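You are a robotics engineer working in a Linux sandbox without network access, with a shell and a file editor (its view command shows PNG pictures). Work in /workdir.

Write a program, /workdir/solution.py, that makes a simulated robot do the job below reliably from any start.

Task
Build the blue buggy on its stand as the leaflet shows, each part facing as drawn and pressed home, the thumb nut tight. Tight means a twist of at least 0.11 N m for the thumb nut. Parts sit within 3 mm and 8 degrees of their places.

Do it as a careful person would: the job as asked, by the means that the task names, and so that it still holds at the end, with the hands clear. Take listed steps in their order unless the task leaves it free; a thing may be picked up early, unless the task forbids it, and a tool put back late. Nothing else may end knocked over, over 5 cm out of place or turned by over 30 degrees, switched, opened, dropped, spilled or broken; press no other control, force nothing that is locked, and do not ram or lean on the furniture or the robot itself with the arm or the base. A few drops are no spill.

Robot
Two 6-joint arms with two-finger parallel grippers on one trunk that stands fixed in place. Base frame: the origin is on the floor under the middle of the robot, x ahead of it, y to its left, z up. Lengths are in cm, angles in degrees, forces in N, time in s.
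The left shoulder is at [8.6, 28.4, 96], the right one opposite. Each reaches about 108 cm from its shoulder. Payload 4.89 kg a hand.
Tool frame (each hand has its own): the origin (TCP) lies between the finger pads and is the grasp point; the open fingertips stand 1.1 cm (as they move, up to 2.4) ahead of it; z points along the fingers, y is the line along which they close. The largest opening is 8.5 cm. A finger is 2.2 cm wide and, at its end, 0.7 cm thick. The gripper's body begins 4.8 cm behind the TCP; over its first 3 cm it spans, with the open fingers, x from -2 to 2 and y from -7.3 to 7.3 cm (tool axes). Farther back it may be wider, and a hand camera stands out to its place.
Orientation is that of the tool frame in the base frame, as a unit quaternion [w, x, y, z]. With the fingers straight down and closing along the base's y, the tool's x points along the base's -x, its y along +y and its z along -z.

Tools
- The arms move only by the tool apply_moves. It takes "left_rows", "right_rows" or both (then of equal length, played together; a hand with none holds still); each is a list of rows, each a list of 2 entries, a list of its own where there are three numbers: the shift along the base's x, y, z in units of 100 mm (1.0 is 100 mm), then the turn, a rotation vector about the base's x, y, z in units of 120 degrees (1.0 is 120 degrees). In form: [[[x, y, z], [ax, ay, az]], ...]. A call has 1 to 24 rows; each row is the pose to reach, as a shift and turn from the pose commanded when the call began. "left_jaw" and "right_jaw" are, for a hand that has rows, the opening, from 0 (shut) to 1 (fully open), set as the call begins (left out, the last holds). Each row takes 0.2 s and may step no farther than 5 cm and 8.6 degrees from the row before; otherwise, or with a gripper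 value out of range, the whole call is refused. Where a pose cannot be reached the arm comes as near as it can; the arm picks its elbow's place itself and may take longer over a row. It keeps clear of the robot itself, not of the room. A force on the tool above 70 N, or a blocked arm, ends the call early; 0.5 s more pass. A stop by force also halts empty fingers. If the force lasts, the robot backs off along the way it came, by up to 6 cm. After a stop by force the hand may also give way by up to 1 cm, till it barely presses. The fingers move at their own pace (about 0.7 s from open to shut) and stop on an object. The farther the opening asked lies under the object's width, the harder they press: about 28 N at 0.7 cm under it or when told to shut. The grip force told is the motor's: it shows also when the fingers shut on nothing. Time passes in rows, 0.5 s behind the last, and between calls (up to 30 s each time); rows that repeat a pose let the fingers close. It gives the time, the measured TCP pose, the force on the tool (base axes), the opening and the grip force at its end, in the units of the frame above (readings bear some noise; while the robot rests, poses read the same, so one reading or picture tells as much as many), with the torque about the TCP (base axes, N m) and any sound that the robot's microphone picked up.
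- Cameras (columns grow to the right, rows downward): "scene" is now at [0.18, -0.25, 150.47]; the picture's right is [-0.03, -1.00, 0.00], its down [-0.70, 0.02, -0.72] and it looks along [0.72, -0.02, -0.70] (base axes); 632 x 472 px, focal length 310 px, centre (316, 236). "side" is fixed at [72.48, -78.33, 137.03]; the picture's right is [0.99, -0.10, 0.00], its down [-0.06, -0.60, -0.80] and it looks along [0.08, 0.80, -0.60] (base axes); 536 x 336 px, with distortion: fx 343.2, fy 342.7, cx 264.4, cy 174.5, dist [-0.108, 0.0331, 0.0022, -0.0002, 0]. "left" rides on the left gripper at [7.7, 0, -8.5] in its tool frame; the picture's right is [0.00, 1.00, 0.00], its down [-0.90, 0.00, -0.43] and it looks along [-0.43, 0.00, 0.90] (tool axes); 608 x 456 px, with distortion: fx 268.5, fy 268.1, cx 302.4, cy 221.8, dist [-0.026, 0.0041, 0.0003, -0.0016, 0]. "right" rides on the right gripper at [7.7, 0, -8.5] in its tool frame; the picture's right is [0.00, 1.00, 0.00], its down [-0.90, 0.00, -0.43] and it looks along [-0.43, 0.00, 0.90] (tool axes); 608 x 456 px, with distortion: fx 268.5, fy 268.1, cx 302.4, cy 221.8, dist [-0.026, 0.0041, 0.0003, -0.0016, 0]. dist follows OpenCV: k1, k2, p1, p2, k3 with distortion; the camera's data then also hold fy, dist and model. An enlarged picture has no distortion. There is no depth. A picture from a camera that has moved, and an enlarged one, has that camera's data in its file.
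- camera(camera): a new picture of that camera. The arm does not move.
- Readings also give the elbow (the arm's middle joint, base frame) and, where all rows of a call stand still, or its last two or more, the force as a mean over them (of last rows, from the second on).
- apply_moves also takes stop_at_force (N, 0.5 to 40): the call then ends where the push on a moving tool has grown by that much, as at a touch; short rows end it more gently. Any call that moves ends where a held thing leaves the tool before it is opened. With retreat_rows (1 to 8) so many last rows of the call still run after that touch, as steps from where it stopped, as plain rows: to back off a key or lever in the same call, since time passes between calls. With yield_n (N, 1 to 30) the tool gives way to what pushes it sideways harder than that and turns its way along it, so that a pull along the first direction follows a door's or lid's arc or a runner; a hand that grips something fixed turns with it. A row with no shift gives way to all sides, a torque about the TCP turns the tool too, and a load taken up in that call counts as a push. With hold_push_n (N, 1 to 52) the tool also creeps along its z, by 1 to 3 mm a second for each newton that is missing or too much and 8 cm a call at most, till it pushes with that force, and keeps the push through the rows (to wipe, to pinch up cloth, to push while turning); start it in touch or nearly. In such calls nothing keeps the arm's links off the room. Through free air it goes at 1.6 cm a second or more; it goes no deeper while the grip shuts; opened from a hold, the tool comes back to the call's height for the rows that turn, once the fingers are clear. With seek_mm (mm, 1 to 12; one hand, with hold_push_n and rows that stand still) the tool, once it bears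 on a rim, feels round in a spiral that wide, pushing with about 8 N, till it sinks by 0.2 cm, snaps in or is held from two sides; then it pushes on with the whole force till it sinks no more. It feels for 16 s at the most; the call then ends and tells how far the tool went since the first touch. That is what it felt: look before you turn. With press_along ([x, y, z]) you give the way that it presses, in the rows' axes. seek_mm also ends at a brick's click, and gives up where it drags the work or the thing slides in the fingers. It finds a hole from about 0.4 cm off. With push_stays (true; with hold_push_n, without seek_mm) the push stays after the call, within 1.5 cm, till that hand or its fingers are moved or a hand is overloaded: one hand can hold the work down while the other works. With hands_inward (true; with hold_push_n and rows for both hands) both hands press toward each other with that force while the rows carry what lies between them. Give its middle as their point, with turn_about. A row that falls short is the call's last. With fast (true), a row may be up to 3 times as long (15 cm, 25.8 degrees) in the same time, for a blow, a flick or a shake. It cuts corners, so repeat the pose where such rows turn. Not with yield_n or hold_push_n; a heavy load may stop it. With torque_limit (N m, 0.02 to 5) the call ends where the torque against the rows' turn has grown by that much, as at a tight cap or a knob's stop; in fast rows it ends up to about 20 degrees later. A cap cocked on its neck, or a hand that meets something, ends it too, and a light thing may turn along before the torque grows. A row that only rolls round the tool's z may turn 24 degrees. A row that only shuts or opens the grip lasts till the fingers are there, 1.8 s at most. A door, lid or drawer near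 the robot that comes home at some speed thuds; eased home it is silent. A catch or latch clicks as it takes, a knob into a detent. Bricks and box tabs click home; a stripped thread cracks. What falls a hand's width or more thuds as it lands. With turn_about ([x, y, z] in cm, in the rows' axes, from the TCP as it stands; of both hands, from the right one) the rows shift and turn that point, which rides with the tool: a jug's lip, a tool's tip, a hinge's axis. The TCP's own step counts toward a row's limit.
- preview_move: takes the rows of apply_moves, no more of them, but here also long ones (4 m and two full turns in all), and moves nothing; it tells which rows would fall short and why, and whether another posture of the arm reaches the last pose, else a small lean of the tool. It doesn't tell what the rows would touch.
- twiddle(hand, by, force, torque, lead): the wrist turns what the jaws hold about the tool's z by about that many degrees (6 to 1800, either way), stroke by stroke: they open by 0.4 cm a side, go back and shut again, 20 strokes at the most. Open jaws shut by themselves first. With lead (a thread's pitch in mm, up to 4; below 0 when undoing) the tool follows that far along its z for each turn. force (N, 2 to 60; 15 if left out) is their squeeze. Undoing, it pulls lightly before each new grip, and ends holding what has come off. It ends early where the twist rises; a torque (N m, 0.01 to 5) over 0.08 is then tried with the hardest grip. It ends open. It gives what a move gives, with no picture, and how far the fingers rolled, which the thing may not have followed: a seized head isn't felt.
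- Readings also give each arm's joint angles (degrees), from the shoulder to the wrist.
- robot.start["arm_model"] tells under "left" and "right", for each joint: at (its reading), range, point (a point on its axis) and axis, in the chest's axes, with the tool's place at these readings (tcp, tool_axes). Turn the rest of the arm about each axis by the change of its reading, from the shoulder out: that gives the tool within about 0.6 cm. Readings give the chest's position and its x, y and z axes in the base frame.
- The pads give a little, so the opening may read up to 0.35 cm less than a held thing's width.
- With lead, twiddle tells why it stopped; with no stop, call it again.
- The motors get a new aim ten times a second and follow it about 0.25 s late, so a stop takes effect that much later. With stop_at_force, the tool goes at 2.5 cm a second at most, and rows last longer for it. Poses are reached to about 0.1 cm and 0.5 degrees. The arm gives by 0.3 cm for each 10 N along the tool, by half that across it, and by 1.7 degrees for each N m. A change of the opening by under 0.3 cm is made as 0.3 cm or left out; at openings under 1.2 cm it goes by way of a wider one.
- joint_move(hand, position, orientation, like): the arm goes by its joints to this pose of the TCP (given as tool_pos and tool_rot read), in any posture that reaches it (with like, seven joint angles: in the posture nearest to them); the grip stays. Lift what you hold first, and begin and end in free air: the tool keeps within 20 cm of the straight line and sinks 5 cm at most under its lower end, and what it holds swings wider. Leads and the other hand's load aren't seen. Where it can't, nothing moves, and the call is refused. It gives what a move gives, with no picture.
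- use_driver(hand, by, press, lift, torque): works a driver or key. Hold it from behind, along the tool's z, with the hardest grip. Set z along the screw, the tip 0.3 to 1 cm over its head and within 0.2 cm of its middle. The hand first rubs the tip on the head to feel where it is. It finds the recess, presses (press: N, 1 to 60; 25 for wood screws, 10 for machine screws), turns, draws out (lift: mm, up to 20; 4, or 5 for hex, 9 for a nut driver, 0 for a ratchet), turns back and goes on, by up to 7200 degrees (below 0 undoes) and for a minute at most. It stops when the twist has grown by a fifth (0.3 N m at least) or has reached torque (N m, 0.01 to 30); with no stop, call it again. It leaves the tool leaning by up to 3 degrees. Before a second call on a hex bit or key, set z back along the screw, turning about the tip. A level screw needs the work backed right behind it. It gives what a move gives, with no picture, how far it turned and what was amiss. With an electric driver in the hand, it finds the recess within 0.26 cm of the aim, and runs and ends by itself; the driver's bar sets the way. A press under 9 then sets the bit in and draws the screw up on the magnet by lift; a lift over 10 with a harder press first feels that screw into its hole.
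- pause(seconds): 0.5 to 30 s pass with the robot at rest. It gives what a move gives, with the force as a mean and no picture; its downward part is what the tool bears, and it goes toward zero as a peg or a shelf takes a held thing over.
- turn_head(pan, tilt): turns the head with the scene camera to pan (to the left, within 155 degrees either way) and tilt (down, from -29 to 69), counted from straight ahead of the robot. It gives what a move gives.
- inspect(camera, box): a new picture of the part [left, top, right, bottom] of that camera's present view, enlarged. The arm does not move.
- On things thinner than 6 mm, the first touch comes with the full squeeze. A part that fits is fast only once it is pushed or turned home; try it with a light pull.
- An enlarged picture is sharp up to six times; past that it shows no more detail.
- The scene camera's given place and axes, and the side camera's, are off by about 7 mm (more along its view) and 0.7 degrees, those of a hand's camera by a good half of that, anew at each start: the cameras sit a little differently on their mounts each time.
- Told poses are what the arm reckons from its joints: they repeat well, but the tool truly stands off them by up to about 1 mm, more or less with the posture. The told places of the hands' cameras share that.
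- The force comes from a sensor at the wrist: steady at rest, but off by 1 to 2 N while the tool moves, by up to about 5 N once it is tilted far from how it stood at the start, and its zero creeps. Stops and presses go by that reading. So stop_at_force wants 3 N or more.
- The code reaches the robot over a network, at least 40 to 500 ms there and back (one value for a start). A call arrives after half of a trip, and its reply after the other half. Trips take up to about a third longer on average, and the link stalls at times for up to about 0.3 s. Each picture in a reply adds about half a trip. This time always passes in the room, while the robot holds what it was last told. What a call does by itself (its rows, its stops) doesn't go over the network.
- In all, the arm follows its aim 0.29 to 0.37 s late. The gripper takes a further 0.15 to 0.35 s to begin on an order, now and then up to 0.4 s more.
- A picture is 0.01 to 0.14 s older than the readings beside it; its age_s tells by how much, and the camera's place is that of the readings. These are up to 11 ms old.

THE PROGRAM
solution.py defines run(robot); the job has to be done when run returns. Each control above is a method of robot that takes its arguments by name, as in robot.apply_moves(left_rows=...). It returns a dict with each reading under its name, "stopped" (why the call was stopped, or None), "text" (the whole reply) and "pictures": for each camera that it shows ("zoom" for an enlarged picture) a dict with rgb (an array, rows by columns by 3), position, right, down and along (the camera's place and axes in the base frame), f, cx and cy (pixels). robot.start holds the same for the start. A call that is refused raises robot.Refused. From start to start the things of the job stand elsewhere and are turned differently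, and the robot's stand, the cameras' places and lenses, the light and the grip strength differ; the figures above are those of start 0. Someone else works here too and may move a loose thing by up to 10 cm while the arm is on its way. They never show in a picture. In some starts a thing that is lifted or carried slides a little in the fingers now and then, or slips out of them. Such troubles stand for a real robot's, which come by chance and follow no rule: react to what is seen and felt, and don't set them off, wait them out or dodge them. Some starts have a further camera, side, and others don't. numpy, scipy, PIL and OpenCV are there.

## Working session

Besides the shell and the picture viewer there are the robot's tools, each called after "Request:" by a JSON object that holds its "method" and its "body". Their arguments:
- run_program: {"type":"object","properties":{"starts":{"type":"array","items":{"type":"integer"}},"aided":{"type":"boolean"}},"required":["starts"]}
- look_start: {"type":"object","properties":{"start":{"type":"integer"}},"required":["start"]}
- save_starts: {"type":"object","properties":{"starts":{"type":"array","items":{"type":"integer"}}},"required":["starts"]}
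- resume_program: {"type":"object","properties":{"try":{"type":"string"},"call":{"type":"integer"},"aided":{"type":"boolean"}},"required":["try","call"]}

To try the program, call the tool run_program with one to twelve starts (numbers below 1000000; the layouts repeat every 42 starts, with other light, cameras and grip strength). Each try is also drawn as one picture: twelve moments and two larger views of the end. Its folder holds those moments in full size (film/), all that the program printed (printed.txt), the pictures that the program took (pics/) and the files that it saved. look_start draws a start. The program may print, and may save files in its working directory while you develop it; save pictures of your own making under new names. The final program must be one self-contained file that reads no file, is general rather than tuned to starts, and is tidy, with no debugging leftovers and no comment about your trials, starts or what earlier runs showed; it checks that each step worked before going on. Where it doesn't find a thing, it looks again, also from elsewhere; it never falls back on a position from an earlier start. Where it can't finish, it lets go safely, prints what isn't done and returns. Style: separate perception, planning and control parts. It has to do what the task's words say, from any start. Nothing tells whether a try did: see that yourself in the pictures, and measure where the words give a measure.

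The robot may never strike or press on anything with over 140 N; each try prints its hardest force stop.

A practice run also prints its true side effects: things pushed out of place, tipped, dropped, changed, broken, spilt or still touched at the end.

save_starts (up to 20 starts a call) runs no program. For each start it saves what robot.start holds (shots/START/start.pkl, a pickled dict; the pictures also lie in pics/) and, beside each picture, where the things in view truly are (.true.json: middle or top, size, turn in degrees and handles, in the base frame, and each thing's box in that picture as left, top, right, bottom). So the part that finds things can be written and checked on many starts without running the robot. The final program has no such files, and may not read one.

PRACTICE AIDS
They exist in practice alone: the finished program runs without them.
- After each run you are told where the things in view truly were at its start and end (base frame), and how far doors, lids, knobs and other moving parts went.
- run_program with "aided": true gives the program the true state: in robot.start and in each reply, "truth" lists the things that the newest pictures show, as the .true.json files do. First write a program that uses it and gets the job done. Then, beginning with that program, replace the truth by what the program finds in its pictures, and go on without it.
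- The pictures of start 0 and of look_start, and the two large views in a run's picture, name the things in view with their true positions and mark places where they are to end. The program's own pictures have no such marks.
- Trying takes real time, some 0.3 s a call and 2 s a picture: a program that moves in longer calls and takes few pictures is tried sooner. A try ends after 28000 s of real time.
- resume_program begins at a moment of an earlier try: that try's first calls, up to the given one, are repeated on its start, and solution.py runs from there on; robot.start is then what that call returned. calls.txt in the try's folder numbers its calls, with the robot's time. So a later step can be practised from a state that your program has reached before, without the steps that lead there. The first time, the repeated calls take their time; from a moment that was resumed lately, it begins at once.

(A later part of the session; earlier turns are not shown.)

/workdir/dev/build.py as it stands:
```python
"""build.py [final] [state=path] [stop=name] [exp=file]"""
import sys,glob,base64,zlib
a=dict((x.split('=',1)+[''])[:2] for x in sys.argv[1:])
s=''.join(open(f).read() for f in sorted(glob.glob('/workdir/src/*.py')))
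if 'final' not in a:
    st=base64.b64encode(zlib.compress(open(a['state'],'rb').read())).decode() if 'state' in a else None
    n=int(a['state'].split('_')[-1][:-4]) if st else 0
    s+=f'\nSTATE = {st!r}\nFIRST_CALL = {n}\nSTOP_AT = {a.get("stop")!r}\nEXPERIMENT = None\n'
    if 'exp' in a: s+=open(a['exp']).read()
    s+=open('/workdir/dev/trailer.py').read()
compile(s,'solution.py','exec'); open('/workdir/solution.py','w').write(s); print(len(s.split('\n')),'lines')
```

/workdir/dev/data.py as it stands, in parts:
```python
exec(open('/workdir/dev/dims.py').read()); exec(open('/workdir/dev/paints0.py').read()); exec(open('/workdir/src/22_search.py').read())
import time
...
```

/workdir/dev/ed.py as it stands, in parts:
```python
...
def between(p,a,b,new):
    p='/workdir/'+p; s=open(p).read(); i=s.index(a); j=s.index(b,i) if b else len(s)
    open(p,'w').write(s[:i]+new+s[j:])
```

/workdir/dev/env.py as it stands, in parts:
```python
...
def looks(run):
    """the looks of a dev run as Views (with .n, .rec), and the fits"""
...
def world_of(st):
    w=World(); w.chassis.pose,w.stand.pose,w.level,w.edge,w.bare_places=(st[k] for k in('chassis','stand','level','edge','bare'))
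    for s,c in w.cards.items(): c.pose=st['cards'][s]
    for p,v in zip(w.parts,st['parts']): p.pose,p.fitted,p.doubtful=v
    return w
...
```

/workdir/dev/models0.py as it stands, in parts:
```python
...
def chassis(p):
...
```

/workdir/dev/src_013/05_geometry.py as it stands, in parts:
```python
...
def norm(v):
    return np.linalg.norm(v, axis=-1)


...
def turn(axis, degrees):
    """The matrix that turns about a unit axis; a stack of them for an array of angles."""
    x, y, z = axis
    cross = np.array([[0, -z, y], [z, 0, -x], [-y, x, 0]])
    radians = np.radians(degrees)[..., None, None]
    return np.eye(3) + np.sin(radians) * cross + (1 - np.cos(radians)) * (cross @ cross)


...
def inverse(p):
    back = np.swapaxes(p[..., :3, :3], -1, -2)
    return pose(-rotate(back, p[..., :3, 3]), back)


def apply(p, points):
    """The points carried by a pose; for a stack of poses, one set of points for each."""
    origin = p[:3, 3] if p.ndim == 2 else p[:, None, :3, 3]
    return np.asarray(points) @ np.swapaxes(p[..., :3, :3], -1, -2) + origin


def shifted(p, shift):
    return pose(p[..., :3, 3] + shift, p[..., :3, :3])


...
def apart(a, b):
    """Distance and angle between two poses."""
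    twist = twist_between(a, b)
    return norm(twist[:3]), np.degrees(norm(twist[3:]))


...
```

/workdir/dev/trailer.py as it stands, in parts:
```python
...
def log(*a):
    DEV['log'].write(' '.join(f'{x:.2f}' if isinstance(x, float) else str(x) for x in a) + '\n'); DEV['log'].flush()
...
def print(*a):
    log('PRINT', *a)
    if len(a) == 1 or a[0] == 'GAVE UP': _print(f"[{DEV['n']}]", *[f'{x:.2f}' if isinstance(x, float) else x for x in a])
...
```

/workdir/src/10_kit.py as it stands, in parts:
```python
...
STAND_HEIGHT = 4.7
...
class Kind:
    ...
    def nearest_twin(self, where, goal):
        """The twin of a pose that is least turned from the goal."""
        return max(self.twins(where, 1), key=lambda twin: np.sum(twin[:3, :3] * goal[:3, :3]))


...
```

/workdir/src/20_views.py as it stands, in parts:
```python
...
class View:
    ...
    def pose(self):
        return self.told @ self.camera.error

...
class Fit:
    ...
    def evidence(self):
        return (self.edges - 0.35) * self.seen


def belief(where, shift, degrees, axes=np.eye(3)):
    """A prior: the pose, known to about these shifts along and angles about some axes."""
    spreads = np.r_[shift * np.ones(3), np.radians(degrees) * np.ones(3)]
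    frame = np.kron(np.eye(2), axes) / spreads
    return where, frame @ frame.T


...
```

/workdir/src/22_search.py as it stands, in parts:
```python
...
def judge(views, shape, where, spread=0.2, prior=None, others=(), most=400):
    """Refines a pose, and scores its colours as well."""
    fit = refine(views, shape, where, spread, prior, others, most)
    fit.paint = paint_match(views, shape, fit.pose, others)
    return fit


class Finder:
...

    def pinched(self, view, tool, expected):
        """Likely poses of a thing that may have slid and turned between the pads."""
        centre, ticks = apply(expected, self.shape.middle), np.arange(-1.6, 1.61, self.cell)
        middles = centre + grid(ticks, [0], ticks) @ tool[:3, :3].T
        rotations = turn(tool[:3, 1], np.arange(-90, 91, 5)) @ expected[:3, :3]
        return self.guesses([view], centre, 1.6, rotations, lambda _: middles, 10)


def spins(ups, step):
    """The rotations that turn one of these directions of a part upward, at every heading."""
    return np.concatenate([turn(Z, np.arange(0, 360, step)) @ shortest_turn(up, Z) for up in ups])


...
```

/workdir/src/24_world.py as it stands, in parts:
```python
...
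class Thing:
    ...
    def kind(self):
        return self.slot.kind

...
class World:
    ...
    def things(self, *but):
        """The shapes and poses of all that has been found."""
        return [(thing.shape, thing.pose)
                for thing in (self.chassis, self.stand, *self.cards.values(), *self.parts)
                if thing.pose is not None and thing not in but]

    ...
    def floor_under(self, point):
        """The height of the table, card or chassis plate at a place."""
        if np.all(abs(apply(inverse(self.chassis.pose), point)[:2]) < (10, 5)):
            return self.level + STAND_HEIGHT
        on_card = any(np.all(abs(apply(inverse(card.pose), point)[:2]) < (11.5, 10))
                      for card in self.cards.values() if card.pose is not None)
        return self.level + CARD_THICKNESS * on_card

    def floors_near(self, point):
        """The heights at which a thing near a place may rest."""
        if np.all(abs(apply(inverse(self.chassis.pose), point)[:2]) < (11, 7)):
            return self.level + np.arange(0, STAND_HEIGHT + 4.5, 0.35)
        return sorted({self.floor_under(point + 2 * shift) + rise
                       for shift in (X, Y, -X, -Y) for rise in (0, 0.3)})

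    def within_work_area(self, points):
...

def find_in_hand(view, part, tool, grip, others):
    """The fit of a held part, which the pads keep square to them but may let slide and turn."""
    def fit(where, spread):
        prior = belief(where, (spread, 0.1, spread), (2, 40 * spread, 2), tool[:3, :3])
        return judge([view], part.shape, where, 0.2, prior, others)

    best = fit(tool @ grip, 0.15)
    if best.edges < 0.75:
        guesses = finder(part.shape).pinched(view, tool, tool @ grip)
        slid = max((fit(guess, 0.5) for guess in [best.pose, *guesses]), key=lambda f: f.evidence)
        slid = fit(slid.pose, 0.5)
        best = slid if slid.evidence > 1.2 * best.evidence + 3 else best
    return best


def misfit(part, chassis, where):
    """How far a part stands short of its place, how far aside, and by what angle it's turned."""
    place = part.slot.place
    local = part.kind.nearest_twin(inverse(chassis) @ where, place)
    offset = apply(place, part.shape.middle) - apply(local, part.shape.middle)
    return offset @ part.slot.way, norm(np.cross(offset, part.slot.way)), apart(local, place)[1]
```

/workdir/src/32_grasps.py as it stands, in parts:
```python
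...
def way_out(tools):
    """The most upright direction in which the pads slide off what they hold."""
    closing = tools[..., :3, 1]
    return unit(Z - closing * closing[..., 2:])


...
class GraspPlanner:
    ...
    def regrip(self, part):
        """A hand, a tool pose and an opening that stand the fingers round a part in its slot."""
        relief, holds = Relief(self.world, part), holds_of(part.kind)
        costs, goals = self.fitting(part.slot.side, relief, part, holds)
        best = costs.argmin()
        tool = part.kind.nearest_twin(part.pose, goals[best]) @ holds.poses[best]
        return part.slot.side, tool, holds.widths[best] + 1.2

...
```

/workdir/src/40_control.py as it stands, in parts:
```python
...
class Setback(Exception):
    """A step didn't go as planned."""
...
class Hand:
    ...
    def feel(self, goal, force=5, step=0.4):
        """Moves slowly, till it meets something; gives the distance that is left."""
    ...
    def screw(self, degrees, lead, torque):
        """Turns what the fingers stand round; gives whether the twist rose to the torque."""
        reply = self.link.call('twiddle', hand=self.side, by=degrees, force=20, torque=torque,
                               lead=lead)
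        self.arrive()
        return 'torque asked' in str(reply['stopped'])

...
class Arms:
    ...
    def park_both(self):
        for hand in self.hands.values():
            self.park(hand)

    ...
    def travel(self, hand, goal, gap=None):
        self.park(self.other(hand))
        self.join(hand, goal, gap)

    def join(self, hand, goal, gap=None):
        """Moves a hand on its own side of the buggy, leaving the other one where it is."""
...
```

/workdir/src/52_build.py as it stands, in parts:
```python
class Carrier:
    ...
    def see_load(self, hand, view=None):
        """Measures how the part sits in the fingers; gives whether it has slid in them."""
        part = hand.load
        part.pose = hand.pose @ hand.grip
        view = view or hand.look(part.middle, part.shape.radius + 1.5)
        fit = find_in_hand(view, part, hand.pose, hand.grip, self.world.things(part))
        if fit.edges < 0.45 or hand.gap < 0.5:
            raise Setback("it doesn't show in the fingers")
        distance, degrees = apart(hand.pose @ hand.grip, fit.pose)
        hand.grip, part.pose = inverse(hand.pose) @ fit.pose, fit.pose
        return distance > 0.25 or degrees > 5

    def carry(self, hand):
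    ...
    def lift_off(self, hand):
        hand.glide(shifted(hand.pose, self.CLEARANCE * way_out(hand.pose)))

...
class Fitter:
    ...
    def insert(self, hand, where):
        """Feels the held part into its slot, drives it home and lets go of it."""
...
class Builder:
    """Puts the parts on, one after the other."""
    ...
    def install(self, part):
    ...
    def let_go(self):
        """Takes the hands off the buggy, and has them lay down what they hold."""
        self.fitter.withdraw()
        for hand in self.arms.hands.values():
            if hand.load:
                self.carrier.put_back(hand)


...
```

```bash
cd /workdir && python3 - <<'EOF'
import sys; sys.path.insert(0,'dev'); from ed import *
between('src/22_search.py','    def pinched(','def spins(','''
''')
between('src/24_world.py','def find_in_hand(','def misfit(','''def find_in_hand(view, part, tool, grip, others):
    """The fit of a held part, which the pads keep square to them but may let sink and turn."""
    def fit(where):
        prior = belief(where, (0.15, 0.1, 0.15), (2, 6, 2), tool[:3, :3])
        return judge([view], part.shape, where, 0.2, prior, others)

    pads = tool @ pose(1.5 * Z)
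    guesses = [shifted(tool @ grip, -sunk * way_out(tool)) for sunk in np.arange(0.2, 1.5, 0.2)]
    guesses += [pads @ pose(rot=turn(Y, degrees)) @ inverse(pads) @ tool @ grip
                for degrees in (-40, -25, -12, 12, 25, 40)]
    kept, slid = fit(tool @ grip), max(map(fit, guesses), key=lambda f: f.evidence)
    return slid if slid.evidence > 1.15 * kept.evidence + 3 else kept


''')
sub('src/52_build.py',('''        distance, degrees = apart(hand.pose @ hand.grip, fit.pose)
        hand.grip, part.pose = inverse(hand.pose) @ fit.pose, fit.pose
        return distance > 0.25 or degrees > 5
''','''        shift = apply(fit.pose, part.shape.middle) - part.middle
        turned = apart(part.pose, part.kind.nearest_twin(fit.pose, part.pose))[1] > 6
        hand.grip, part.pose = inverse(hand.pose) @ fit.pose, fit.pose
        if turned or norm(np.cross(shift, way_out(hand.pose))) > 0.3:
            raise Setback('it has shifted in the fingers')
        return norm(shift) > 0.25
'''),('''gives whether it has slid in them''','''gives whether it has sunk in them'''),('fit.edges < 0.45 or hand.gap','fit.edges < 0.5 or hand.gap'))
sub('src/24_world.py',('''        if np.all(abs(apply(inverse(self.chassis.pose), point)[:2]) < (11, 7)):
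            return self.level + np.arange(0, STAND_HEIGHT + 4.5, 0.35)
        return sorted({self.floor_under(point + 2 * shift) + rise
                       for shift in (X, Y, -X, -Y) for rise in (0, 0.3)})
''','''        highest = max(self.floor_under(point + 2 * shift) for shift in (X, Y, -X, -Y)) - self.level
        return self.level + np.arange(0, min(3.2 * highest + 0.4, STAND_HEIGHT + 4.5), 0.3)
'''))
EOF
cat > dev/h1.py <<'EOF'
# in-hand fits under made-up slides
import sys; sys.path.insert(0,'/workdir/dev')
from env import *
rng=np.random.default_rng(0); tot={}
for run in sys.argv[1:]:
    V,F=looks(run); done={}
    for ns,s,l,T in F:
        if l!='find_in_hand': continue
        v=V[ns[0]]; r=v.rec; w=world_of(r['state']); part=next(p for p in w.parts if p.slot.name==r['load'])
        if done.get(part.slot.name,0)>=4: continue
        done[part.slot.name]=done.get(part.slot.name,0)+1
        tool,grip=r['tool'],r['grip']; t=time.time()
        base=find_in_hand(v,part,tool,grip,w.things(part)); t=time.time()-t; out=[]
        g0=inverse(tool)@base.pose
        for k in range(7):
            if k<4: sh=tool[:3,:3].T@way_out(tool)*rng.uniform(.2,1.1)+rng.normal(0,.06,3)*[1,0,1]; a=rng.normal(0,2)
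            else: sh=rng.uniform(-.6,.6,3)*[1,0,1]*(k!=4); a=rng.uniform(-30,30)*(k!=5)
            g=pose(sh+Z*1.5)@pose(rot=turn(Y,a))@pose(-Z*1.5)@g0
            f=find_in_hand(v,part,tool,g,w.things(part)); tw=part.kind.nearest_twin(f.pose,base.pose)
            shift=apply(f.pose,part.shape.middle)-apply(tool@g,part.shape.middle)
            flag=f.edges<.5 or apart(tool@g,part.kind.nearest_twin(f.pose,tool@g))[1]>6 or norm(np.cross(shift,way_out(tool)))>.3
            d=apart(tw,base.pose); res='flag' if flag else 'ok' if d[0]<.3 and d[1]<6 else 'BAD'
            tot[k<4,res]=tot.get((k<4,res),0)+1
            out.append('flag' if flag else '%.2f/%.0f'%d)
        print(ns[0],s,'e%.2f n%d'%(base.edges,base.seen),'moved %.2f/%.0f'%apart(tool@grip,base.pose),'%.1fs'%t,' '.join(out),flush=True)
print(tot)
EOF
python3 dev/h1.py 012 015
```

```text
121 motor e0.80 n211 moved 0.05/1 0.4s 0.03/0 0.03/0 0.03/0 0.06/0 flag flag 0.01/5
125 motor e0.84 n211 moved 0.01/0 0.3s 0.03/0 0.04/2 0.02/2 0.02/0 flag 0.05/0 0.02/2
129 motor e0.81 n195 moved 0.02/0 0.3s 0.03/2 0.04/0 0.09/0 0.07/0 flag flag 1.61/23
146 motor e0.80 n212 moved 0.63/2 0.2s 0.02/2 0.09/1 0.17/1 0.08/0 flag 0.78/1 flag
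150 motor e0.74 n210 moved 0.02/1 0.3s 0.13/2 0.19/1 0.08/1 0.09/1 flag flag flag
154 motor e0.78 n187 moved 0.04/1 0.3s 0.05/0 0.07/0 0.35/1 0.11/0 flag 0.28/4 0.17/1
167 clamp e0.80 n241 moved 0.02/0 0.2s 0.02/0 0.02/0 0.05/0 0.06/0 0.01/0 flag flag
171 clamp e0.83 n297 moved 0.03/0 0.4s 0.03/0 0.03/0 0.03/0 0.02/0 flag 0.43/3 flag
175 clamp e0.85 n270 moved 0.01/0 0.4s 0.02/0 0.04/0 0.00/0 0.02/0 flag flag flag
189 nut e0.90 n148 moved 0.03/0 0.2s 0.00/0 0.06/1 0.02/1 0.09/1 flag 0.42/2 flag
193 nut e0.86 n146 moved 0.01/0 0.3s 0.03/0 0.04/0 0.06/1 0.05/0 0.03/1 0.41/2 0.12/5
212 wheel e0.70 n368 moved 0.06/0 0.6s 0.02/0 0.01/0 0.00/0 0.02/0 0.02/0 flag flag
216 wheel e0.68 n382 moved 0.01/0 0.7s 0.01/0 0.00/0 0.00/0 0.03/0 flag flag flag
220 wheel e0.69 n84 moved 0.01/1 0.5s 0.10/2 0.10/0 0.03/1 0.01/0 flag 0.07/0 flag
214 wheel e0.69 n375 moved 0.02/0 0.4s 0.01/0 0.02/0 0.06/0 0.10/0 flag 0.07/1 flag
221 wheel e0.65 n375 moved 0.01/0 0.6s 0.02/0 0.01/0 0.01/0 0.01/0 0.00/0 0.03/0 flag
227 wheel e0.59 n283 moved 0.01/0 0.6s 0.01/0 0.03/1 0.04/0 0.03/0 0.01/0 0.03/1 0.03/0
248 wheel e0.72 n365 moved 0.09/0 0.6s 0.01/0 0.04/0 0.03/0 0.02/0 0.04/1 0.07/1 flag
255 wheel e0.65 n380 moved 0.03/0 0.7s 0.02/0 0.01/0 0.01/0 0.02/0 flag 0.01/0 flag
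260 wheel e0.65 n380 moved 0.01/0 0.8s 0.07/1 0.02/0 0.00/0 0.01/0 0.01/0 flag 0.03/0
279 controller e0.69 n400 moved 0.04/0 0.4s 0.01/0 0.08/0 0.02/0 0.13/1 flag 0.03/0 0.22/1
283 controller e0.69 n400 moved 0.01/0 0.6s 0.14/1 0.01/0 0.01/0 0.00/0 flag 0.20/2 0.53/15
289 controller e0.69 n372 moved 0.01/0 0.6s 0.09/0 0.01/0 0.15/1 0.00/0 flag 0.02/0 flag
306 shield e0.69 n360 moved 0.07/0 0.4s 0.01/0 0.03/0 0.03/0 0.01/0 flag 0.12/1 flag
311 shield e0.69 n360 moved 0.01/0 0.6s 0.07/0 0.01/0 0.02/3 0.02/0 flag 0.06/0 2.02/24
317 shield e0.70 n345 moved 0.02/1 0.6s 0.03/0 0.00/0 0.02/0 0.04/0 0.03/3 flag 0.27/21
333 pack e0.76 n144 moved 0.07/1 0.2s 0.06/0 0.07/0 0.01/0 0.06/0 flag 0.32/2 flag
337 pack e0.85 n150 moved 0.07/0 0.4s 0.02/0 0.04/0 0.05/0 0.01/0 flag flag 0.47/6
342 pack e0.85 n128 moved 0.02/0 0.3s 0.15/1 0.02/0 0.03/0 0.01/0 flag 0.42/0 flag
357 receiver e0.81 n199 moved 0.02/1 0.3s 0.04/0 0.08/0 0.12/1 0.09/0 flag 0.58/6 flag
360 receiver e0.81 n199 moved 0.01/0 0.3s 0.07/0 0.03/0 0.23/0 0.15/0 flag 0.90/4 flag
382 receiver e0.80 n200 moved 0.03/2 0.3s 0.05/0 0.15/0 0.12/0 0.06/0 flag 0.21/0 flag
385 receiver e0.68 n347 moved 0.17/8 0.3s 0.42/1 0.79/3 0.56/3 flag flag 0.81/5 0.94/19
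550 sensor e0.78 n378 moved 0.03/0 0.4s 0.04/0 0.12/2 0.02/0 0.00/0 flag flag flag
554 sensor e0.79 n379 moved 0.01/0 0.6s 0.20/1 0.02/0 0.06/0 0.02/0 flag flag flag
559 sensor e0.82 n340 moved 0.01/0 0.6s 0.08/1 0.05/0 0.04/0 0.03/0 flag flag flag
576 lamp e0.83 n118 moved 0.01/0 0.3s 0.01/0 0.07/0 0.23/4 0.02/1 flag flag 0.30/9
599 lamp e0.74 n163 moved 0.07/1 0.3s 0.45/2 0.10/0 0.00/1 0.45/1 flag 0.92/2 flag
605 lamp e0.79 n163 moved 0.01/0 0.4s 0.06/1 0.07/0 0.09/1 0.12/1 flag 0.53/2 flag
632 lamp e0.78 n167 moved 0.04/1 0.3s 0.18/2 0.15/3 0.08/1 0.01/1 0.01/8 flag 0.07/2
784 lamp e0.79 n214 moved 0.02/0 0.3s 0.02/1 0.03/1 0.01/0 0.04/0 flag 0.14/1 0.43/27
800 lamp e0.78 n213 moved 0.04/0 0.2s 0.02/0 0.02/0 0.06/0 0.09/0 flag 0.01/0 0.29/2
815 lamp e0.79 n238 moved 0.03/0 0.3s 0.04/1 0.03/0 0.02/0 0.03/1 flag flag flag
831 lamp e0.80 n171 moved 0.03/0 0.2s 0.03/2 0.01/0 0.03/0 0.15/0 flag flag 0.41/9
{(True, 'ok'): 169, (False, 'flag'): 78, (False, 'ok'): 33, (False, 'BAD'): 21, (True, 'BAD'): 6, (True, 'flag'): 1}
```

```bash
cd /workdir && python3 - <<'EOF'
import sys; sys.path.insert(0,'dev'); from ed import *
sub('src/20_views.py',('return (self.edges - 0.35) * self.seen','return self.edges + 0.15 * np.log1p(self.seen)'))
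sub('src/24_world.py',('slid.evidence > 1.15 * kept.evidence + 3','slid.evidence > kept.evidence + 0.05'))
EOF
sed -i 's/>=4: continue/>=(9 if s in("lamp","receiver") else 3): continue/' dev/h1.py; python3 dev/h1.py 012 015 | grep -E "lamp|receiver|146|True"
cat > dev/x_nut.py <<'EOF'
def experiment(robot):
    b = Builder(robot)
    for part in b.world.parts: b.install(part)
    b.let_go()
    nut = b.world.parts[3]
    side, tool, opening = b.fitter.planner.regrip(nut); hand = b.arms.hands[side]
    b.arms.travel(hand, shifted(tool, 2 * Z), opening); hand.feel(tool)
    for torque in (0.12, 0.17, 0.22, 0.3, 0.4, 0.55):
        hand.screw(360, 0.8, torque); log('moment', hand.link.readings[side + '_moment'])
    b.carrier.lift_off(hand)
    b.arms.park_both()
EXPERIMENT = experiment
EOF
python3 dev/build.py state=runs/012_start4/state_205.pkl exp=dev/x_nut.py
```

```text
146 motor e0.80 n212 moved 0.63/2 0.2s 0.02/2 0.09/1 0.17/1 0.08/0 flag 0.78/1 flag
167 clamp e0.80 n241 moved 0.02/0 0.3s 0.02/0 0.02/0 0.05/0 0.06/0 0.01/0 flag flag
171 clamp e0.83 n297 moved 0.03/0 0.4s 0.03/0 0.03/0 0.03/0 0.02/0 flag 0.43/3 flag
175 clamp e0.85 n270 moved 0.01/0 0.4s 0.02/0 0.04/0 0.00/0 0.02/0 flag flag flag
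193 nut e0.86 n146 moved 0.01/0 0.3s 0.03/0 0.04/0 0.06/1 0.05/0 0.03/1 0.41/2 0.12/5
357 receiver e0.81 n199 moved 0.02/1 0.3s 0.04/0 0.08/0 0.12/1 0.06/0 flag 0.58/6 flag
360 receiver e0.81 n199 moved 0.01/0 0.3s 0.07/0 0.03/0 0.23/0 0.15/0 flag 0.90/4 flag
382 receiver e0.80 n200 moved 0.03/2 0.3s 0.05/0 0.15/0 0.12/0 0.06/0 flag 0.21/0 flag
385 receiver e0.82 n200 moved 0.00/0 0.3s 0.32/1 0.04/0 0.01/0 0.04/0 flag 0.98/5 0.91/14
406 receiver e0.82 n200 moved 0.03/0 0.3s 0.19/1 0.15/1 0.18/1 0.04/0 flag flag flag
409 receiver e0.81 n200 moved 0.01/0 0.3s 0.20/6 0.52/5 0.48/4 0.18/6 flag flag 0.04/0
431 receiver e0.80 n201 moved 0.02/1 0.3s 0.01/0 0.03/0 0.04/0 0.01/0 flag flag 0.66/6
434 receiver e0.82 n200 moved 0.00/0 0.3s 0.07/0 0.05/0 0.02/0 0.08/0 flag 0.35/1 flag
456 receiver e0.80 n200 moved 0.01/0 0.3s 0.07/0 0.03/0 0.07/1 0.04/0 flag flag flag
576 lamp e0.83 n118 moved 0.01/0 0.3s 0.01/0 0.03/0 0.01/1 0.04/1 flag 0.08/0 flag
599 lamp e0.74 n163 moved 0.07/1 0.3s 0.07/1 0.07/0 0.02/0 0.05/1 flag 0.05/1 flag
605 lamp e0.79 n163 moved 0.01/0 0.3s 0.04/1 0.01/0 0.06/0 0.04/0 flag flag flag
632 lamp e0.78 n167 moved 0.04/1 0.3s 0.08/2 0.01/0 0.02/1 0.06/1 0.01/1 0.35/1 0.22/11
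638 lamp e0.78 n167 moved 0.00/0 0.3s 0.01/1 0.13/1 0.04/1 0.03/0 0.01/3 0.14/1 flag
664 lamp e0.77 n169 moved 0.02/1 0.3s 0.05/1 0.02/1 0.26/2 0.10/1 flag flag 0.05/4
670 lamp e0.78 n180 moved 0.00/1 0.3s 0.15/1 0.03/1 0.07/1 0.03/0 flag 0.08/1 flag
694 lamp e0.78 n90 moved 0.04/0 0.3s 0.03/2 0.02/4 0.03/1 0.01/2 0.03/1 0.10/0 0.29/2
717 lamp e0.73 n170 moved 0.08/1 0.3s 0.09/2 0.07/0 0.04/0 0.06/1 flag 0.26/2 flag
784 lamp e0.79 n214 moved 0.02/0 0.2s 0.01/0 0.04/0 0.07/1 0.00/0 flag 0.12/1 flag
800 lamp e0.78 n213 moved 0.04/0 0.2s 0.03/1 0.02/0 0.00/0 0.19/1 flag 0.15/1 0.68/8
815 lamp e0.79 n238 moved 0.03/0 0.2s 0.06/0 0.01/0 0.03/1 0.01/0 0.12/2 0.36/2 flag
831 lamp e0.80 n171 moved 0.03/0 0.2s 0.07/0 0.04/1 0.02/1 0.04/0 flag 0.14/1 0.05/23
847 lamp e0.80 n200 moved 0.09/1 0.3s 0.07/0 0.02/0 0.13/1 0.00/0 0.00/0 0.62/2 0.12/27
863 lamp e0.78 n221 moved 0.06/0 0.3s 0.02/0 0.07/1 0.09/1 0.02/0 0.06/1 0.05/0 0.84/11
868 lamp e0.78 n221 moved 0.01/0 0.3s 0.06/0 0.03/0 0.02/1 0.04/0 0.13/3 0.35/2 flag
890 lamp e0.79 n160 moved 0.04/0 0.2s 0.02/0 0.12/1 0.00/0 0.33/1 flag 0.70/1 0.11/0
897 lamp e0.49 n102 moved 0.07/1 0.2s flag 0.67/4 flag flag 0.38/15 flag flag
{(True, 'ok'): 225, (False, 'flag'): 95, (False, 'ok'): 52, (False, 'BAD'): 30, (True, 'BAD'): 8, (True, 'flag'): 3}
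2636 lines
```

Request:
{"method": "resume_program", "body": {"try": "012_start4", "call": 205}}

```text
start 4: the program ran to its end; ended at 3411 s after 1258 calls; force stops 0; side effects: none; picture: runs/016_start4/film.png
truly, at the start (base frame, cm): gear motor middle [85.2, 20.5, 75.7], turned 173.0 degrees; gear motor middle [85.9, -30.9, 75.7], turned 3.0 degrees; motor clamp middle [70.1, 18.4, 75.8], turned -91.0 degrees; buggy wheel middle [85.2, 10.1, 77.4], turned 4.0 degrees; head lamp middle [89.4, 24.4, 75.3], turned 170.0 degrees; buggy wheel middle [86.0, -20.5, 77.4], turned 4.0 degrees; head lamp middle [75.1, -13.5, 74.7], turned 14.0 degrees; thumb nut middle [66.4, -20.4, 75.0], turned 23.0 degrees; orange battery pack middle [78.5, -20.2, 76.0], turned -90.0 degrees; kit controller middle [77.5, 19.8, 76.2], turned -91.0 degrees; driver shield middle [79.2, -40.0, 75.1], turned 167.0 degrees; distance sensor middle [76.9, 10.3, 76.6], turned -91.0 degrees; plug-in receiver middle [65.9, -35.0, 74.7], turned 130.0 degrees; chassis parts card middle [78.2, 14.7, 75.1], turned -91.0 degrees; power parts card middle [79.0, -25.0, 74.8], turned -90.0 degrees; buggy chassis middle [78.3, -5.0, 79.8], turned -90.0 degrees
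truly, at the end (base frame, cm): gear motor middle [71.5, -46.8, 76.8], turned -1.0 degrees; gear motor middle [79.1, -42.6, 76.8], turned 77.0 degrees; motor clamp middle [74.8, -43.8, 78.3], turned 29.0 degrees; buggy wheel middle [68.9, -45.9, 76.8], turned -17.0 degrees; head lamp middle [89.4, 24.4, 75.3], turned 170.0 degrees; buggy wheel middle [79.7, -39.8, 76.8], turned 80.0 degrees; head lamp middle [75.1, -13.5, 74.7], turned 14.0 degrees; thumb nut middle [74.8, -43.8, 79.4], turned 162.0 degrees; orange battery pack middle [72.7, -39.9, 78.0], turned 29.0 degrees; kit controller middle [78.4, -50.5, 77.0], turned 29.0 degrees; driver shield middle [78.5, -50.4, 78.0], turned 28.0 degrees; distance sensor middle [76.9, 10.3, 76.6], turned -91.0 degrees; plug-in receiver middle [65.9, -35.0, 74.7], turned 130.0 degrees; buggy chassis middle [76.7, -47.2, 76.8], turned 29.0 degrees
't to be found
[910] distance sensor: the chassis isn't to be found
[922] distance sensor: the chassis isn't to be found
[934] distance sensor: the chassis isn't to be found
[946] distance sensor: the chassis isn't to be found
[958] distance sensor: the chassis isn't to be found
[970] distance sensor: the chassis isn't to be found
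[982] distance sensor: the chassis isn't to be found
[994] distance sensor: the chassis isn't to be found
[1006] distance sensor: the chassis isn't to be found
[1018] distance sensor: the chassis isn't to be found
[1030] distance sensor: the chassis isn't to be found
[1042] distance sensor: the chassis isn't to be found
[1054] distance sensor: the chassis isn't to be found
[1066] distance sensor: the chassis isn't to be found
[1066] GAVE UP the distance sensor couldn't be put on
[1078] right lamp: the chassis isn't to be found
[1090] right lamp: the chassis isn't to be found
[1102] right lamp: the chassis isn't to be found
[1114] right lamp: the chassis isn't to be found
[1126] right lamp: the chassis isn't to be found
[1138] right lamp: the chassis isn't to be found
[1150] right lamp: the chassis isn't to be found
[1162] right lamp: the chassis isn't to be found
[1174] right lamp: the chassis isn't to be found
[1186] right lamp: the chassis isn't to be found
[1198] right lamp: the chassis isn't to be found
[1210] right lamp: the chassis isn't to be found
[1222] right lamp: the chassis isn't to be found
[1234] right lamp: the chassis isn't to be found
[1246] right lamp: the chassis isn't to be found
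[1258] right lamp: the chassis isn't to be found
[1258] GAVE UP the right lamp couldn't be put on
[1270] left lamp: the chassis isn't to be found
[1282] left lamp: the chassis isn't to be found
[1294] left lamp: the chassis isn't to be found
[1306] left lamp: the chassis isn't to be found
[1318] left lamp: the chassis isn't to be found
[1330] left lamp: the chassis isn't to be found
[1342] left lamp: the chassis isn't to be found
[1354] left lamp: the chassis isn't to be found
[1366] left lamp: the chassis isn't to be found
[1378] left lamp: the chassis isn't to be found
[1390] left lamp: the chassis isn't to be found
[1402] left lamp: the chassis isn't to be found
[1414] left lamp: the chassis isn't to be found
[1426] left lamp: the chassis isn't to be found
[1438] left lamp: the chassis isn't to be found
[1450] left lamp: the chassis isn't to be found
[1450] GAVE UP the left lamp couldn't be put on
calls 1463 pictures 378 real 3454
```

```bash
cd /workdir; ls; ls src dev runs; wc -l src/*.py; grep -n PRINT runs/016_start4/log.txt | head -60
```

```text
dev
pics
runs
shots
solution.py
src
start0
stats.py
v.png
v1.png
v2.png
v3.png
dev:
a1.py
build.py
cal_009_start0.pkl
cal_010_start15.pkl
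cal_010_start22.pkl
cal_010_start6.pkl
cal_010_start9.pkl
d1.py
d2.py
d3.py
d4.py
d5.py
d6.py
d7.py
d8.py
d9.py
d_right.npy
data.py
dims.py
e1.py
e_right.npy
ed.py
env.py
h1.py
k0.py
k1.py
kin0.py
lg.sh
lib0.py
models0.py
p1.py
p2.py
p_battery.json
p_chassis.json
p_clamp.json
p_controller.json
p_lamp.json
p_lcard.json
p_motor.json
p_nut.json
p_rcard.json
p_receiver.json
p_sensor.json
p_shield.json
p_stand.json
p_wheel.json
paints0.py
poses.pkl
s1.py
s2.py
sheet.py
show.py
src_013
src_old
t1.py
t2.py
trailer.py
tri.py
x_nut.py
x_pos.py
x_tip.py

runs:
002_start0
004_start0
005_start4
006_start10
006_start21
007_start4
008_start0
008_start15
008_start22
008_start24
008_start6
008_start9
009_start0
010_start15
010_start22
010_start6
010_start9
011_start4
012_start4
013_start4
014_start4
015_start4
016_start4

src:
00_head.py
05_geometry.py
10_kit.py
20_views.py
22_search.py
24_world.py
30_kinematics.py
32_grasps.py
34_routes.py
40_control.py
50_scout.py
52_build.py
    17 src/00_head.py
   272 src/05_geometry.py
   375 src/10_kit.py
   197 src/20_views.py
   188 src/22_search.py
   262 src/24_world.py
   144 src/30_kinematics.py
   269 src/32_grasps.py
    82 src/34_routes.py
   210 src/40_control.py
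   180 src/50_scout.py
   303 src/52_build.py
  2499 total
28:PRINT right wheel left 0.54
30:PRINT right wheel left after seek -0.20
32:PRINT right wheel force 12 False left -0.08
34:PRINT right wheel force 22 True left -0.22
78:PRINT left wheel left 0.17
80:PRINT left wheel force 12 False left 0.06
82:PRINT left wheel force 22 True left -0.06
121:PRINT controller left 0.08
123:PRINT controller force 12 False left 0.08
125:PRINT controller force 22 True left -0.03
163:PRINT driver shield left 0.54
165:PRINT driver shield left after seek 0.05
167:PRINT driver shield force 12 True left 0.03
203:PRINT battery pack left 0.96
205:PRINT battery pack left after seek 0.55
210:PRINT battery pack: the chassis isn't where it was
250:PRINT battery pack: the chassis isn't where it was
290:PRINT battery pack: the chassis isn't where it was
330:PRINT battery pack: the chassis isn't where it was
355:PRINT battery pack: it isn't where it was
394:PRINT battery pack: the chassis isn't where it was
425:PRINT battery pack: it doesn't show in the fingers
483:PRINT battery pack: the chassis isn't where it was
518:PRINT battery pack: the right arm fell short (stopped in row 8 (right hand): the held thing left the tool; the commanded pose is now the measured one)
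575:PRINT battery pack: the right arm fell short (stopped in row 5 (right hand): the held thing left the tool; the commanded pose is now the measured one)
607:PRINT battery pack left 1.36
609:PRINT battery pack left after seek 0.79
614:PRINT battery pack: the chassis isn't where it was
639:PRINT battery pack: the chassis isn't to be found
654:PRINT battery pack: the chassis isn't to be found
669:PRINT battery pack: the chassis isn't to be found
670:PRINT GAVE UP the battery pack couldn't be put on
686:PRINT receiver: the chassis isn't to be found
701:PRINT receiver: the chassis isn't to be found
716:PRINT receiver: the chassis isn't to be found
731:PRINT receiver: the chassis isn't to be found
746:PRINT receiver: the chassis isn't to be found
761:PRINT receiver: the chassis isn't to be found
776:PRINT receiver: the chassis isn't to be found
791:PRINT receiver: the chassis isn't to be found
806:PRINT receiver: the chassis isn't to be found
821:PRINT receiver: the chassis isn't to be found
836:PRINT receiver: the chassis isn't to be found
851:PRINT receiver: the chassis isn't to be found
866:PRINT receiver: the chassis isn't to be found
881:PRINT receiver: the chassis isn't to be found
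896:PRINT receiver: the chassis isn't to be found
911:PRINT receiver: the chassis isn't to be found
912:PRINT GAVE UP the receiver couldn't be put on
928:PRINT distance sensor: the chassis isn't to be found
943:PRINT distance sensor: the chassis isn't to be found
958:PRINT distance sensor: the chassis isn't to be found
973:PRINT distance sensor: the chassis isn't to be found
988:PRINT distance sensor: the chassis isn't to be found
1003:PRINT distance sensor: the chassis isn't to be found
1018:PRINT distance sensor: the chassis isn't to be found
1033:PRINT distance sensor: the chassis isn't to be found
1048:PRINT distance sensor: the chassis isn't to be found
1063:PRINT distance sensor: the chassis isn't to be found
1078:PRINT distance sensor: the chassis isn't to be found
```

```bash
cd /workdir; cat src/52_build.py
```

```text
class Carrier:
    """Takes parts up, watches how they sit in the fingers, and lays them down."""

    CLEARANCE = 3.5

    def __init__(self, world, arms, planner):
        self.world, self.arms, self.planner = world, arms, planner
        self.taken_from = None

    def pick(self, part):
        """Gives the hand that holds the part."""
        pick = self.planner.pick(part)
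        if pick is None:
            raise Setback("the fingers can't get at it")
        hand, part.pose = self.arms.hands[pick.side], pick.twin
        tool = part.pose @ pick.hold.poses
        out = way_out(tool)
        self.arms.travel(hand, shifted(tool, self.CLEARANCE * out), pick.opening)
        view = hand.look(part.middle, part.shape.radius + 1.5)
        fit = judge([view], part.shape, part.pose, 0.3, belief(part.pose, 0.1, 2),
                    self.world.things(part))
        if not fit.confirmed:
            raise Setback("it isn't where it was")
        part.pose, tool = fit.pose, fit.pose @ pick.hold.poses
        self.planner.failures.append(tool)
        hand.glide(shifted(tool, 2.4 * out))
        if hand.feel(tool) > 0.2:
            raise Setback('the fingers met something on their way down')
        hand.set_gap(0)
        if not -0.45 < hand.gap - pick.hold.widths < 0.25:
            hand.set_gap(pick.opening)
            raise Setback('the fingers shut on something of another width')
        hand.load, hand.grip, self.taken_from = part, inverse(pick.hold.poses), tool
        hand.glide(shifted(tool, self.CLEARANCE * out))
        self.see_load(hand)
        self.planner.failures.pop()
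        return hand

    def see_load(self, hand, view=None):
        """Measures how the part sits in the fingers; gives whether it has sunk in them."""
        part = hand.load
        part.pose = hand.pose @ hand.grip
        view = view or hand.look(part.middle, part.shape.radius + 1.5)
        fit = find_in_hand(view, part, hand.pose, hand.grip, self.world.things(part))
        if fit.edges < 0.5 or hand.gap < 0.5:
            raise Setback("it doesn't show in the fingers")
        shift = apply(fit.pose, part.shape.middle) - part.middle
        turned = apart(part.pose, part.kind.nearest_twin(fit.pose, part.pose))[1] > 6
        hand.grip, part.pose = inverse(hand.pose) @ fit.pose, fit.pose
        if turned or norm(np.cross(shift, way_out(hand.pose))) > 0.3:
            raise Setback('it has shifted in the fingers')
        return norm(shift) > 0.25

    def carry(self, hand):
        """Brings the held part before its next place; gives its pose there, and if that's its slot."""
        part = hand.load
        for _ in range(5):
            place = self.planner.place(hand.side, part, hand.grip, hand.gap)
            if place is None:
                break
            where, in_slot = place
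            back = -self.world.way_in(part) * part.slot.hover if in_slot else 2 * Z
            self.arms.travel(hand, shifted(where, back) @ inverse(hand.grip))
            if not self.see_load(hand):
                return place
        raise Setback('it sits badly in the fingers')

    def lay_down(self, hand, where):
        hand.glide(shifted(where, Z) @ inverse(hand.grip))
        hand.feel(where @ inverse(hand.grip), 3, 0.15)
        self.release(hand)

    def release(self, hand):
        part, hand.load = hand.load, None
        part.pose = hand.pose @ hand.grip
        hand.set_gap(hand.gap + 2 * SWEEP + 0.2)
        self.lift_off(hand)

    def lift_off(self, hand):
        hand.glide(shifted(hand.pose, self.CLEARANCE * way_out(hand.pose)))

    def put_back(self, hand):
        """Returns what a hand holds to where it was taken from; notes where a lost part fell."""
        part = hand.load
        hand.set_gap(0)
        if hand.gap < 0.5:
            hand.load, part.pose = None, hand.pose @ hand.grip
            drop = part.middle[2] - self.world.floor_under(part.middle) - 1
            part.pose = shifted(part.pose, -drop * Z)
            return
        self.arms.travel(hand, shifted(self.taken_from, self.CLEARANCE * way_out(self.taken_from)))
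        hand.feel(self.taken_from, 3, 0.2)
        self.release(hand)


class Fitter:
    """Puts held parts into their slots, drives them home and checks them."""

    SEATING_FORCE, SNAP_FORCES = 10, (12, 22, 32)
    NUT_TORQUE = 0.17

    def __init__(self, link, world, arms, planner, scout, carrier):
        self.link, self.world, self.arms = link, world, arms
        self.planner, self.scout, self.carrier = planner, scout, carrier
        self.backing = None

    def insert(self, hand, where):
        """Feels the held part into its slot, drives it home and lets go of it."""
        part, slot = hand.load, hand.load.slot
        place, snaps = inverse(self.world.chassis.pose) @ where, self.link.snaps
        if slot.sideways:
            self._back_up(hand, part)
        for width in (2, 3, 4, 5):
            chassis = self._line_up(hand, place)
            way, home = self.world.way_in(part), chassis @ place @ inverse(hand.grip)
            hand.glide(shifted(home, -way * (slot.depth + 0.3)))
            hand.feel(home, 4, 0.12)
            print(slot.name, 'left', hand.short_of(home, way))
            if hand.short_of(home, way) > min(slot.bite + 0.15, slot.depth - 0.15):
                hand.seek(way, width)
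                print(slot.name, 'left after seek', hand.short_of(home, way))
            if hand.short_of(home, way) < slot.bite + 0.25:
                if slot.lead:
                    hand.load, part.pose = None, hand.pose @ hand.grip
                    return self._tighten(hand, part)
                self._drive(hand, part, home, snaps)
                if part.fast and slot.snaps or self._has_entered(hand, chassis):
                    return self.carrier.release(hand)
            hand.glide(shifted(home, -way * slot.hover))
        self.planner.failures.append(home)
        raise Setback("it doesn't go in")

    def _line_up(self, hand, place):
        """Measures the held part and the chassis in one picture; gives the chassis' pose."""
        part, world = hand.load, self.world
        for _ in range(3):
            view = hand.look(apply(world.chassis.pose @ place, part.shape.middle),
                             part.shape.radius + 3.5)
            self.carrier.see_load(hand, view)
            chassis = judge([view], CHASSIS, world.chassis.pose, 0.3,
                            belief(world.chassis.pose, 0.15, 0.3), world.things(world.chassis), 1200)
            if chassis.edges < 0.42:
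                world.chassis.doubtful = True
                raise Setback("the chassis isn't where it was")
            hover = shifted(chassis.pose @ place, -world.way_in(part) * part.slot.hover)
            if apart(part.pose, hover)[0] < 0.3 and apart(part.pose, hover)[1] < 3:
                break
            hand.glide(hover @ inverse(hand.grip))
        return chassis.pose

    def _has_entered(self, hand, chassis):
        part = hand.load
        view = hand.look(apply(hand.pose @ hand.grip, part.shape.middle), part.shape.radius + 2)
        fit = find_in_hand(view, part, hand.pose, hand.grip, self.world.things(part))
        if fit.confirmed:
            hand.grip = inverse(hand.pose) @ fit.pose
        return misfit(part, chassis, hand.pose @ hand.grip)[0] < part.slot.depth - 0.2

    def _drive(self, hand, part, home, snaps):
        """Presses a part home, harder and harder till a snap is heard, if it's one that snaps."""
        way = self.world.way_in(part)
        for force in self.SNAP_FORCES if part.slot.snaps else [self.SEATING_FORCE]:
            pushes = [(hand, way, max(hand.short_of(home, way), 0))]
            self.arms.press(pushes + [(self.backing, -way, 0)] if self.backing else pushes, force)
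            part.fast = self.link.snaps > snaps or not part.slot.snaps
            print(part.slot.name, 'force', force, part.fast, 'left', hand.short_of(home, way))
            if part.fast:
                return

    def _tighten(self, hand, part):
        """Screws on the nut that the fingers stand round."""
        for _ in range(6):
            part.fast = hand.screw(1800, part.slot.lead, self.NUT_TORQUE)
            if part.fast:
                break
        self.carrier.lift_off(hand)

    def _back_up(self, hand, part):
        """Sets the other hand's fingertips against the far end of the axle that takes a push."""
        way, hub = self.world.way_in(part), self.world.goal(part)[:3, 3]
        on_axle = [p for p in self.world.parts if p.fitted and p.kind in (MOTOR, WHEEL)]
        far = max(on_axle, key=lambda p: (p.pose[:3, 3] - hub) @ way)
        helper = self.arms.other(hand)
        plan = self.planner.touch(far, np.zeros(3), -way, [helper.side])
        if plan is None:
            raise Setback("the other hand can't back it up")
        self.arms.join(helper, shifted(plan[1], 1.5 * way), 0)
        self.backing = helper
        helper.feel(shifted(plan[1], -0.1 * way), 3, 0.1)

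    def withdraw(self):
        """Takes a backing hand off the buggy."""
        if self.backing:
            helper, self.backing = self.backing, None
            helper.glide(shifted(helper.pose, 2 * SIDES[helper.side] * self.world.chassis.pose[:3, 1]))
            self.arms.park(helper)

    def check(self, part):
        """Looks whether a part is home; where it's nearly so, drives it on and looks again."""
        for tries_left in (2, 1, 0):
            self.withdraw()
            short, aside, degrees = self.scout.inspect(part)
            if aside > 0.4 or short > part.slot.depth + 0.3:
                raise Setback("it isn't in its place")
            if short < 0.17 and degrees < 5 and part.fast or \
                    not tries_left and np.hypot(short, aside) < 0.25 and degrees < 7:
                part.fitted = True
                return
            if tries_left:
                (self._retighten if part.slot.lead else self._press)(part)
        raise Setback("it doesn't go home")

    def _press(self, part):
        """Presses on a part with the shut fingertips."""
        way, snaps = self.world.way_in(part), self.link.snaps
        sides = [part.slot.side] if part.slot.sideways else list(SIDES)
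        was_fast = part.fast
        for point in part.kind.press_points:
            plan = self.planner.touch(part, np.array(point), way, sides)
            if plan is not None:
                hand, tool = self.arms.hands[plan[0]], plan[1]
                self.arms.travel(hand, shifted(tool, -1.2 * way), 0)
                if part.slot.sideways:
                    self._back_up(hand, part)
                hand.feel(shifted(tool, 0.3 * way), 4, 0.15)
                self._drive(hand, part, shifted(tool, part.slot.bite * way), snaps)
                hand.glide(shifted(tool, -1.2 * way))
        part.fast |= was_fast

    def _retighten(self, part):
        side, tool, opening = self.planner.regrip(part)
        hand = self.arms.hands[side]
        self.arms.travel(hand, shifted(tool, 2 * Z), opening)
        if hand.feel(tool) > 0.2:
            raise Setback('the fingers met something on their way down')
        self._tighten(hand, part)


class Builder:
    """Puts the parts on, one after the other."""

    ATTEMPTS = 16

    def __init__(self, robot):
        link, self.world = Link(robot), World()
        self.arms = Arms(link, self.world)
        planner = GraspPlanner(self.world, {side: h.arm for side, h in self.arms.hands.items()})
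        self.scout = Scout(link, self.world, self.arms)
        self.carrier = Carrier(self.world, self.arms, planner)
        self.fitter = Fitter(link, self.world, self.arms, planner, self.scout, self.carrier)

    def install(self, part):
        for _ in range(self.ATTEMPTS):
            try:
                self.let_go()
                self._advance(part)
            except Setback as setback:
                print(f'{part.slot.name}: {setback}')
            if part.fitted:
                return
            part.doubtful = True
        raise Setback(f"the {part.slot.name} couldn't be put on")

    def _advance(self, part):
        """Takes the part one stage on: to a rest on the table, or into its slot."""
        if self.world.chassis.doubtful:
            self.scout.locate_chassis()
        if part.doubtful:
            self.scout.locate(part)
        short, aside, degrees = misfit(part, self.world.chassis.pose, part.pose)
        if short > part.slot.depth - 0.1 or aside > 0.4 or degrees > 15:
            hand = self.carrier.pick(part)
            where, in_slot = self.carrier.carry(hand)
            if not in_slot:
                return self.carrier.lay_down(hand, where)
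            self.fitter.insert(hand, where)
        self.fitter.check(part)

    def let_go(self):
        """Takes the hands off the buggy, and has them lay down what they hold."""
        self.fitter.withdraw()
        for hand in self.arms.hands.values():
            if hand.load:
                self.carrier.put_back(hand)


def run(robot):
    builder = Builder(robot)
    try:
        builder.scout.survey()
        for part in builder.world.parts:
            builder.install(part)
    except Setback as setback:
        print(f'Stopped: {setback}.')
    for step in (builder.let_go, builder.arms.park_both):
        try:
            step()
        except Setback as setback:
            print(f'While clearing the hands: {setback}.')
    missing = [part.slot.name for part in builder.world.parts if not part.fitted]
    print(f"Not done: {', '.join(missing)}." if missing else 'The buggy is built.')
```

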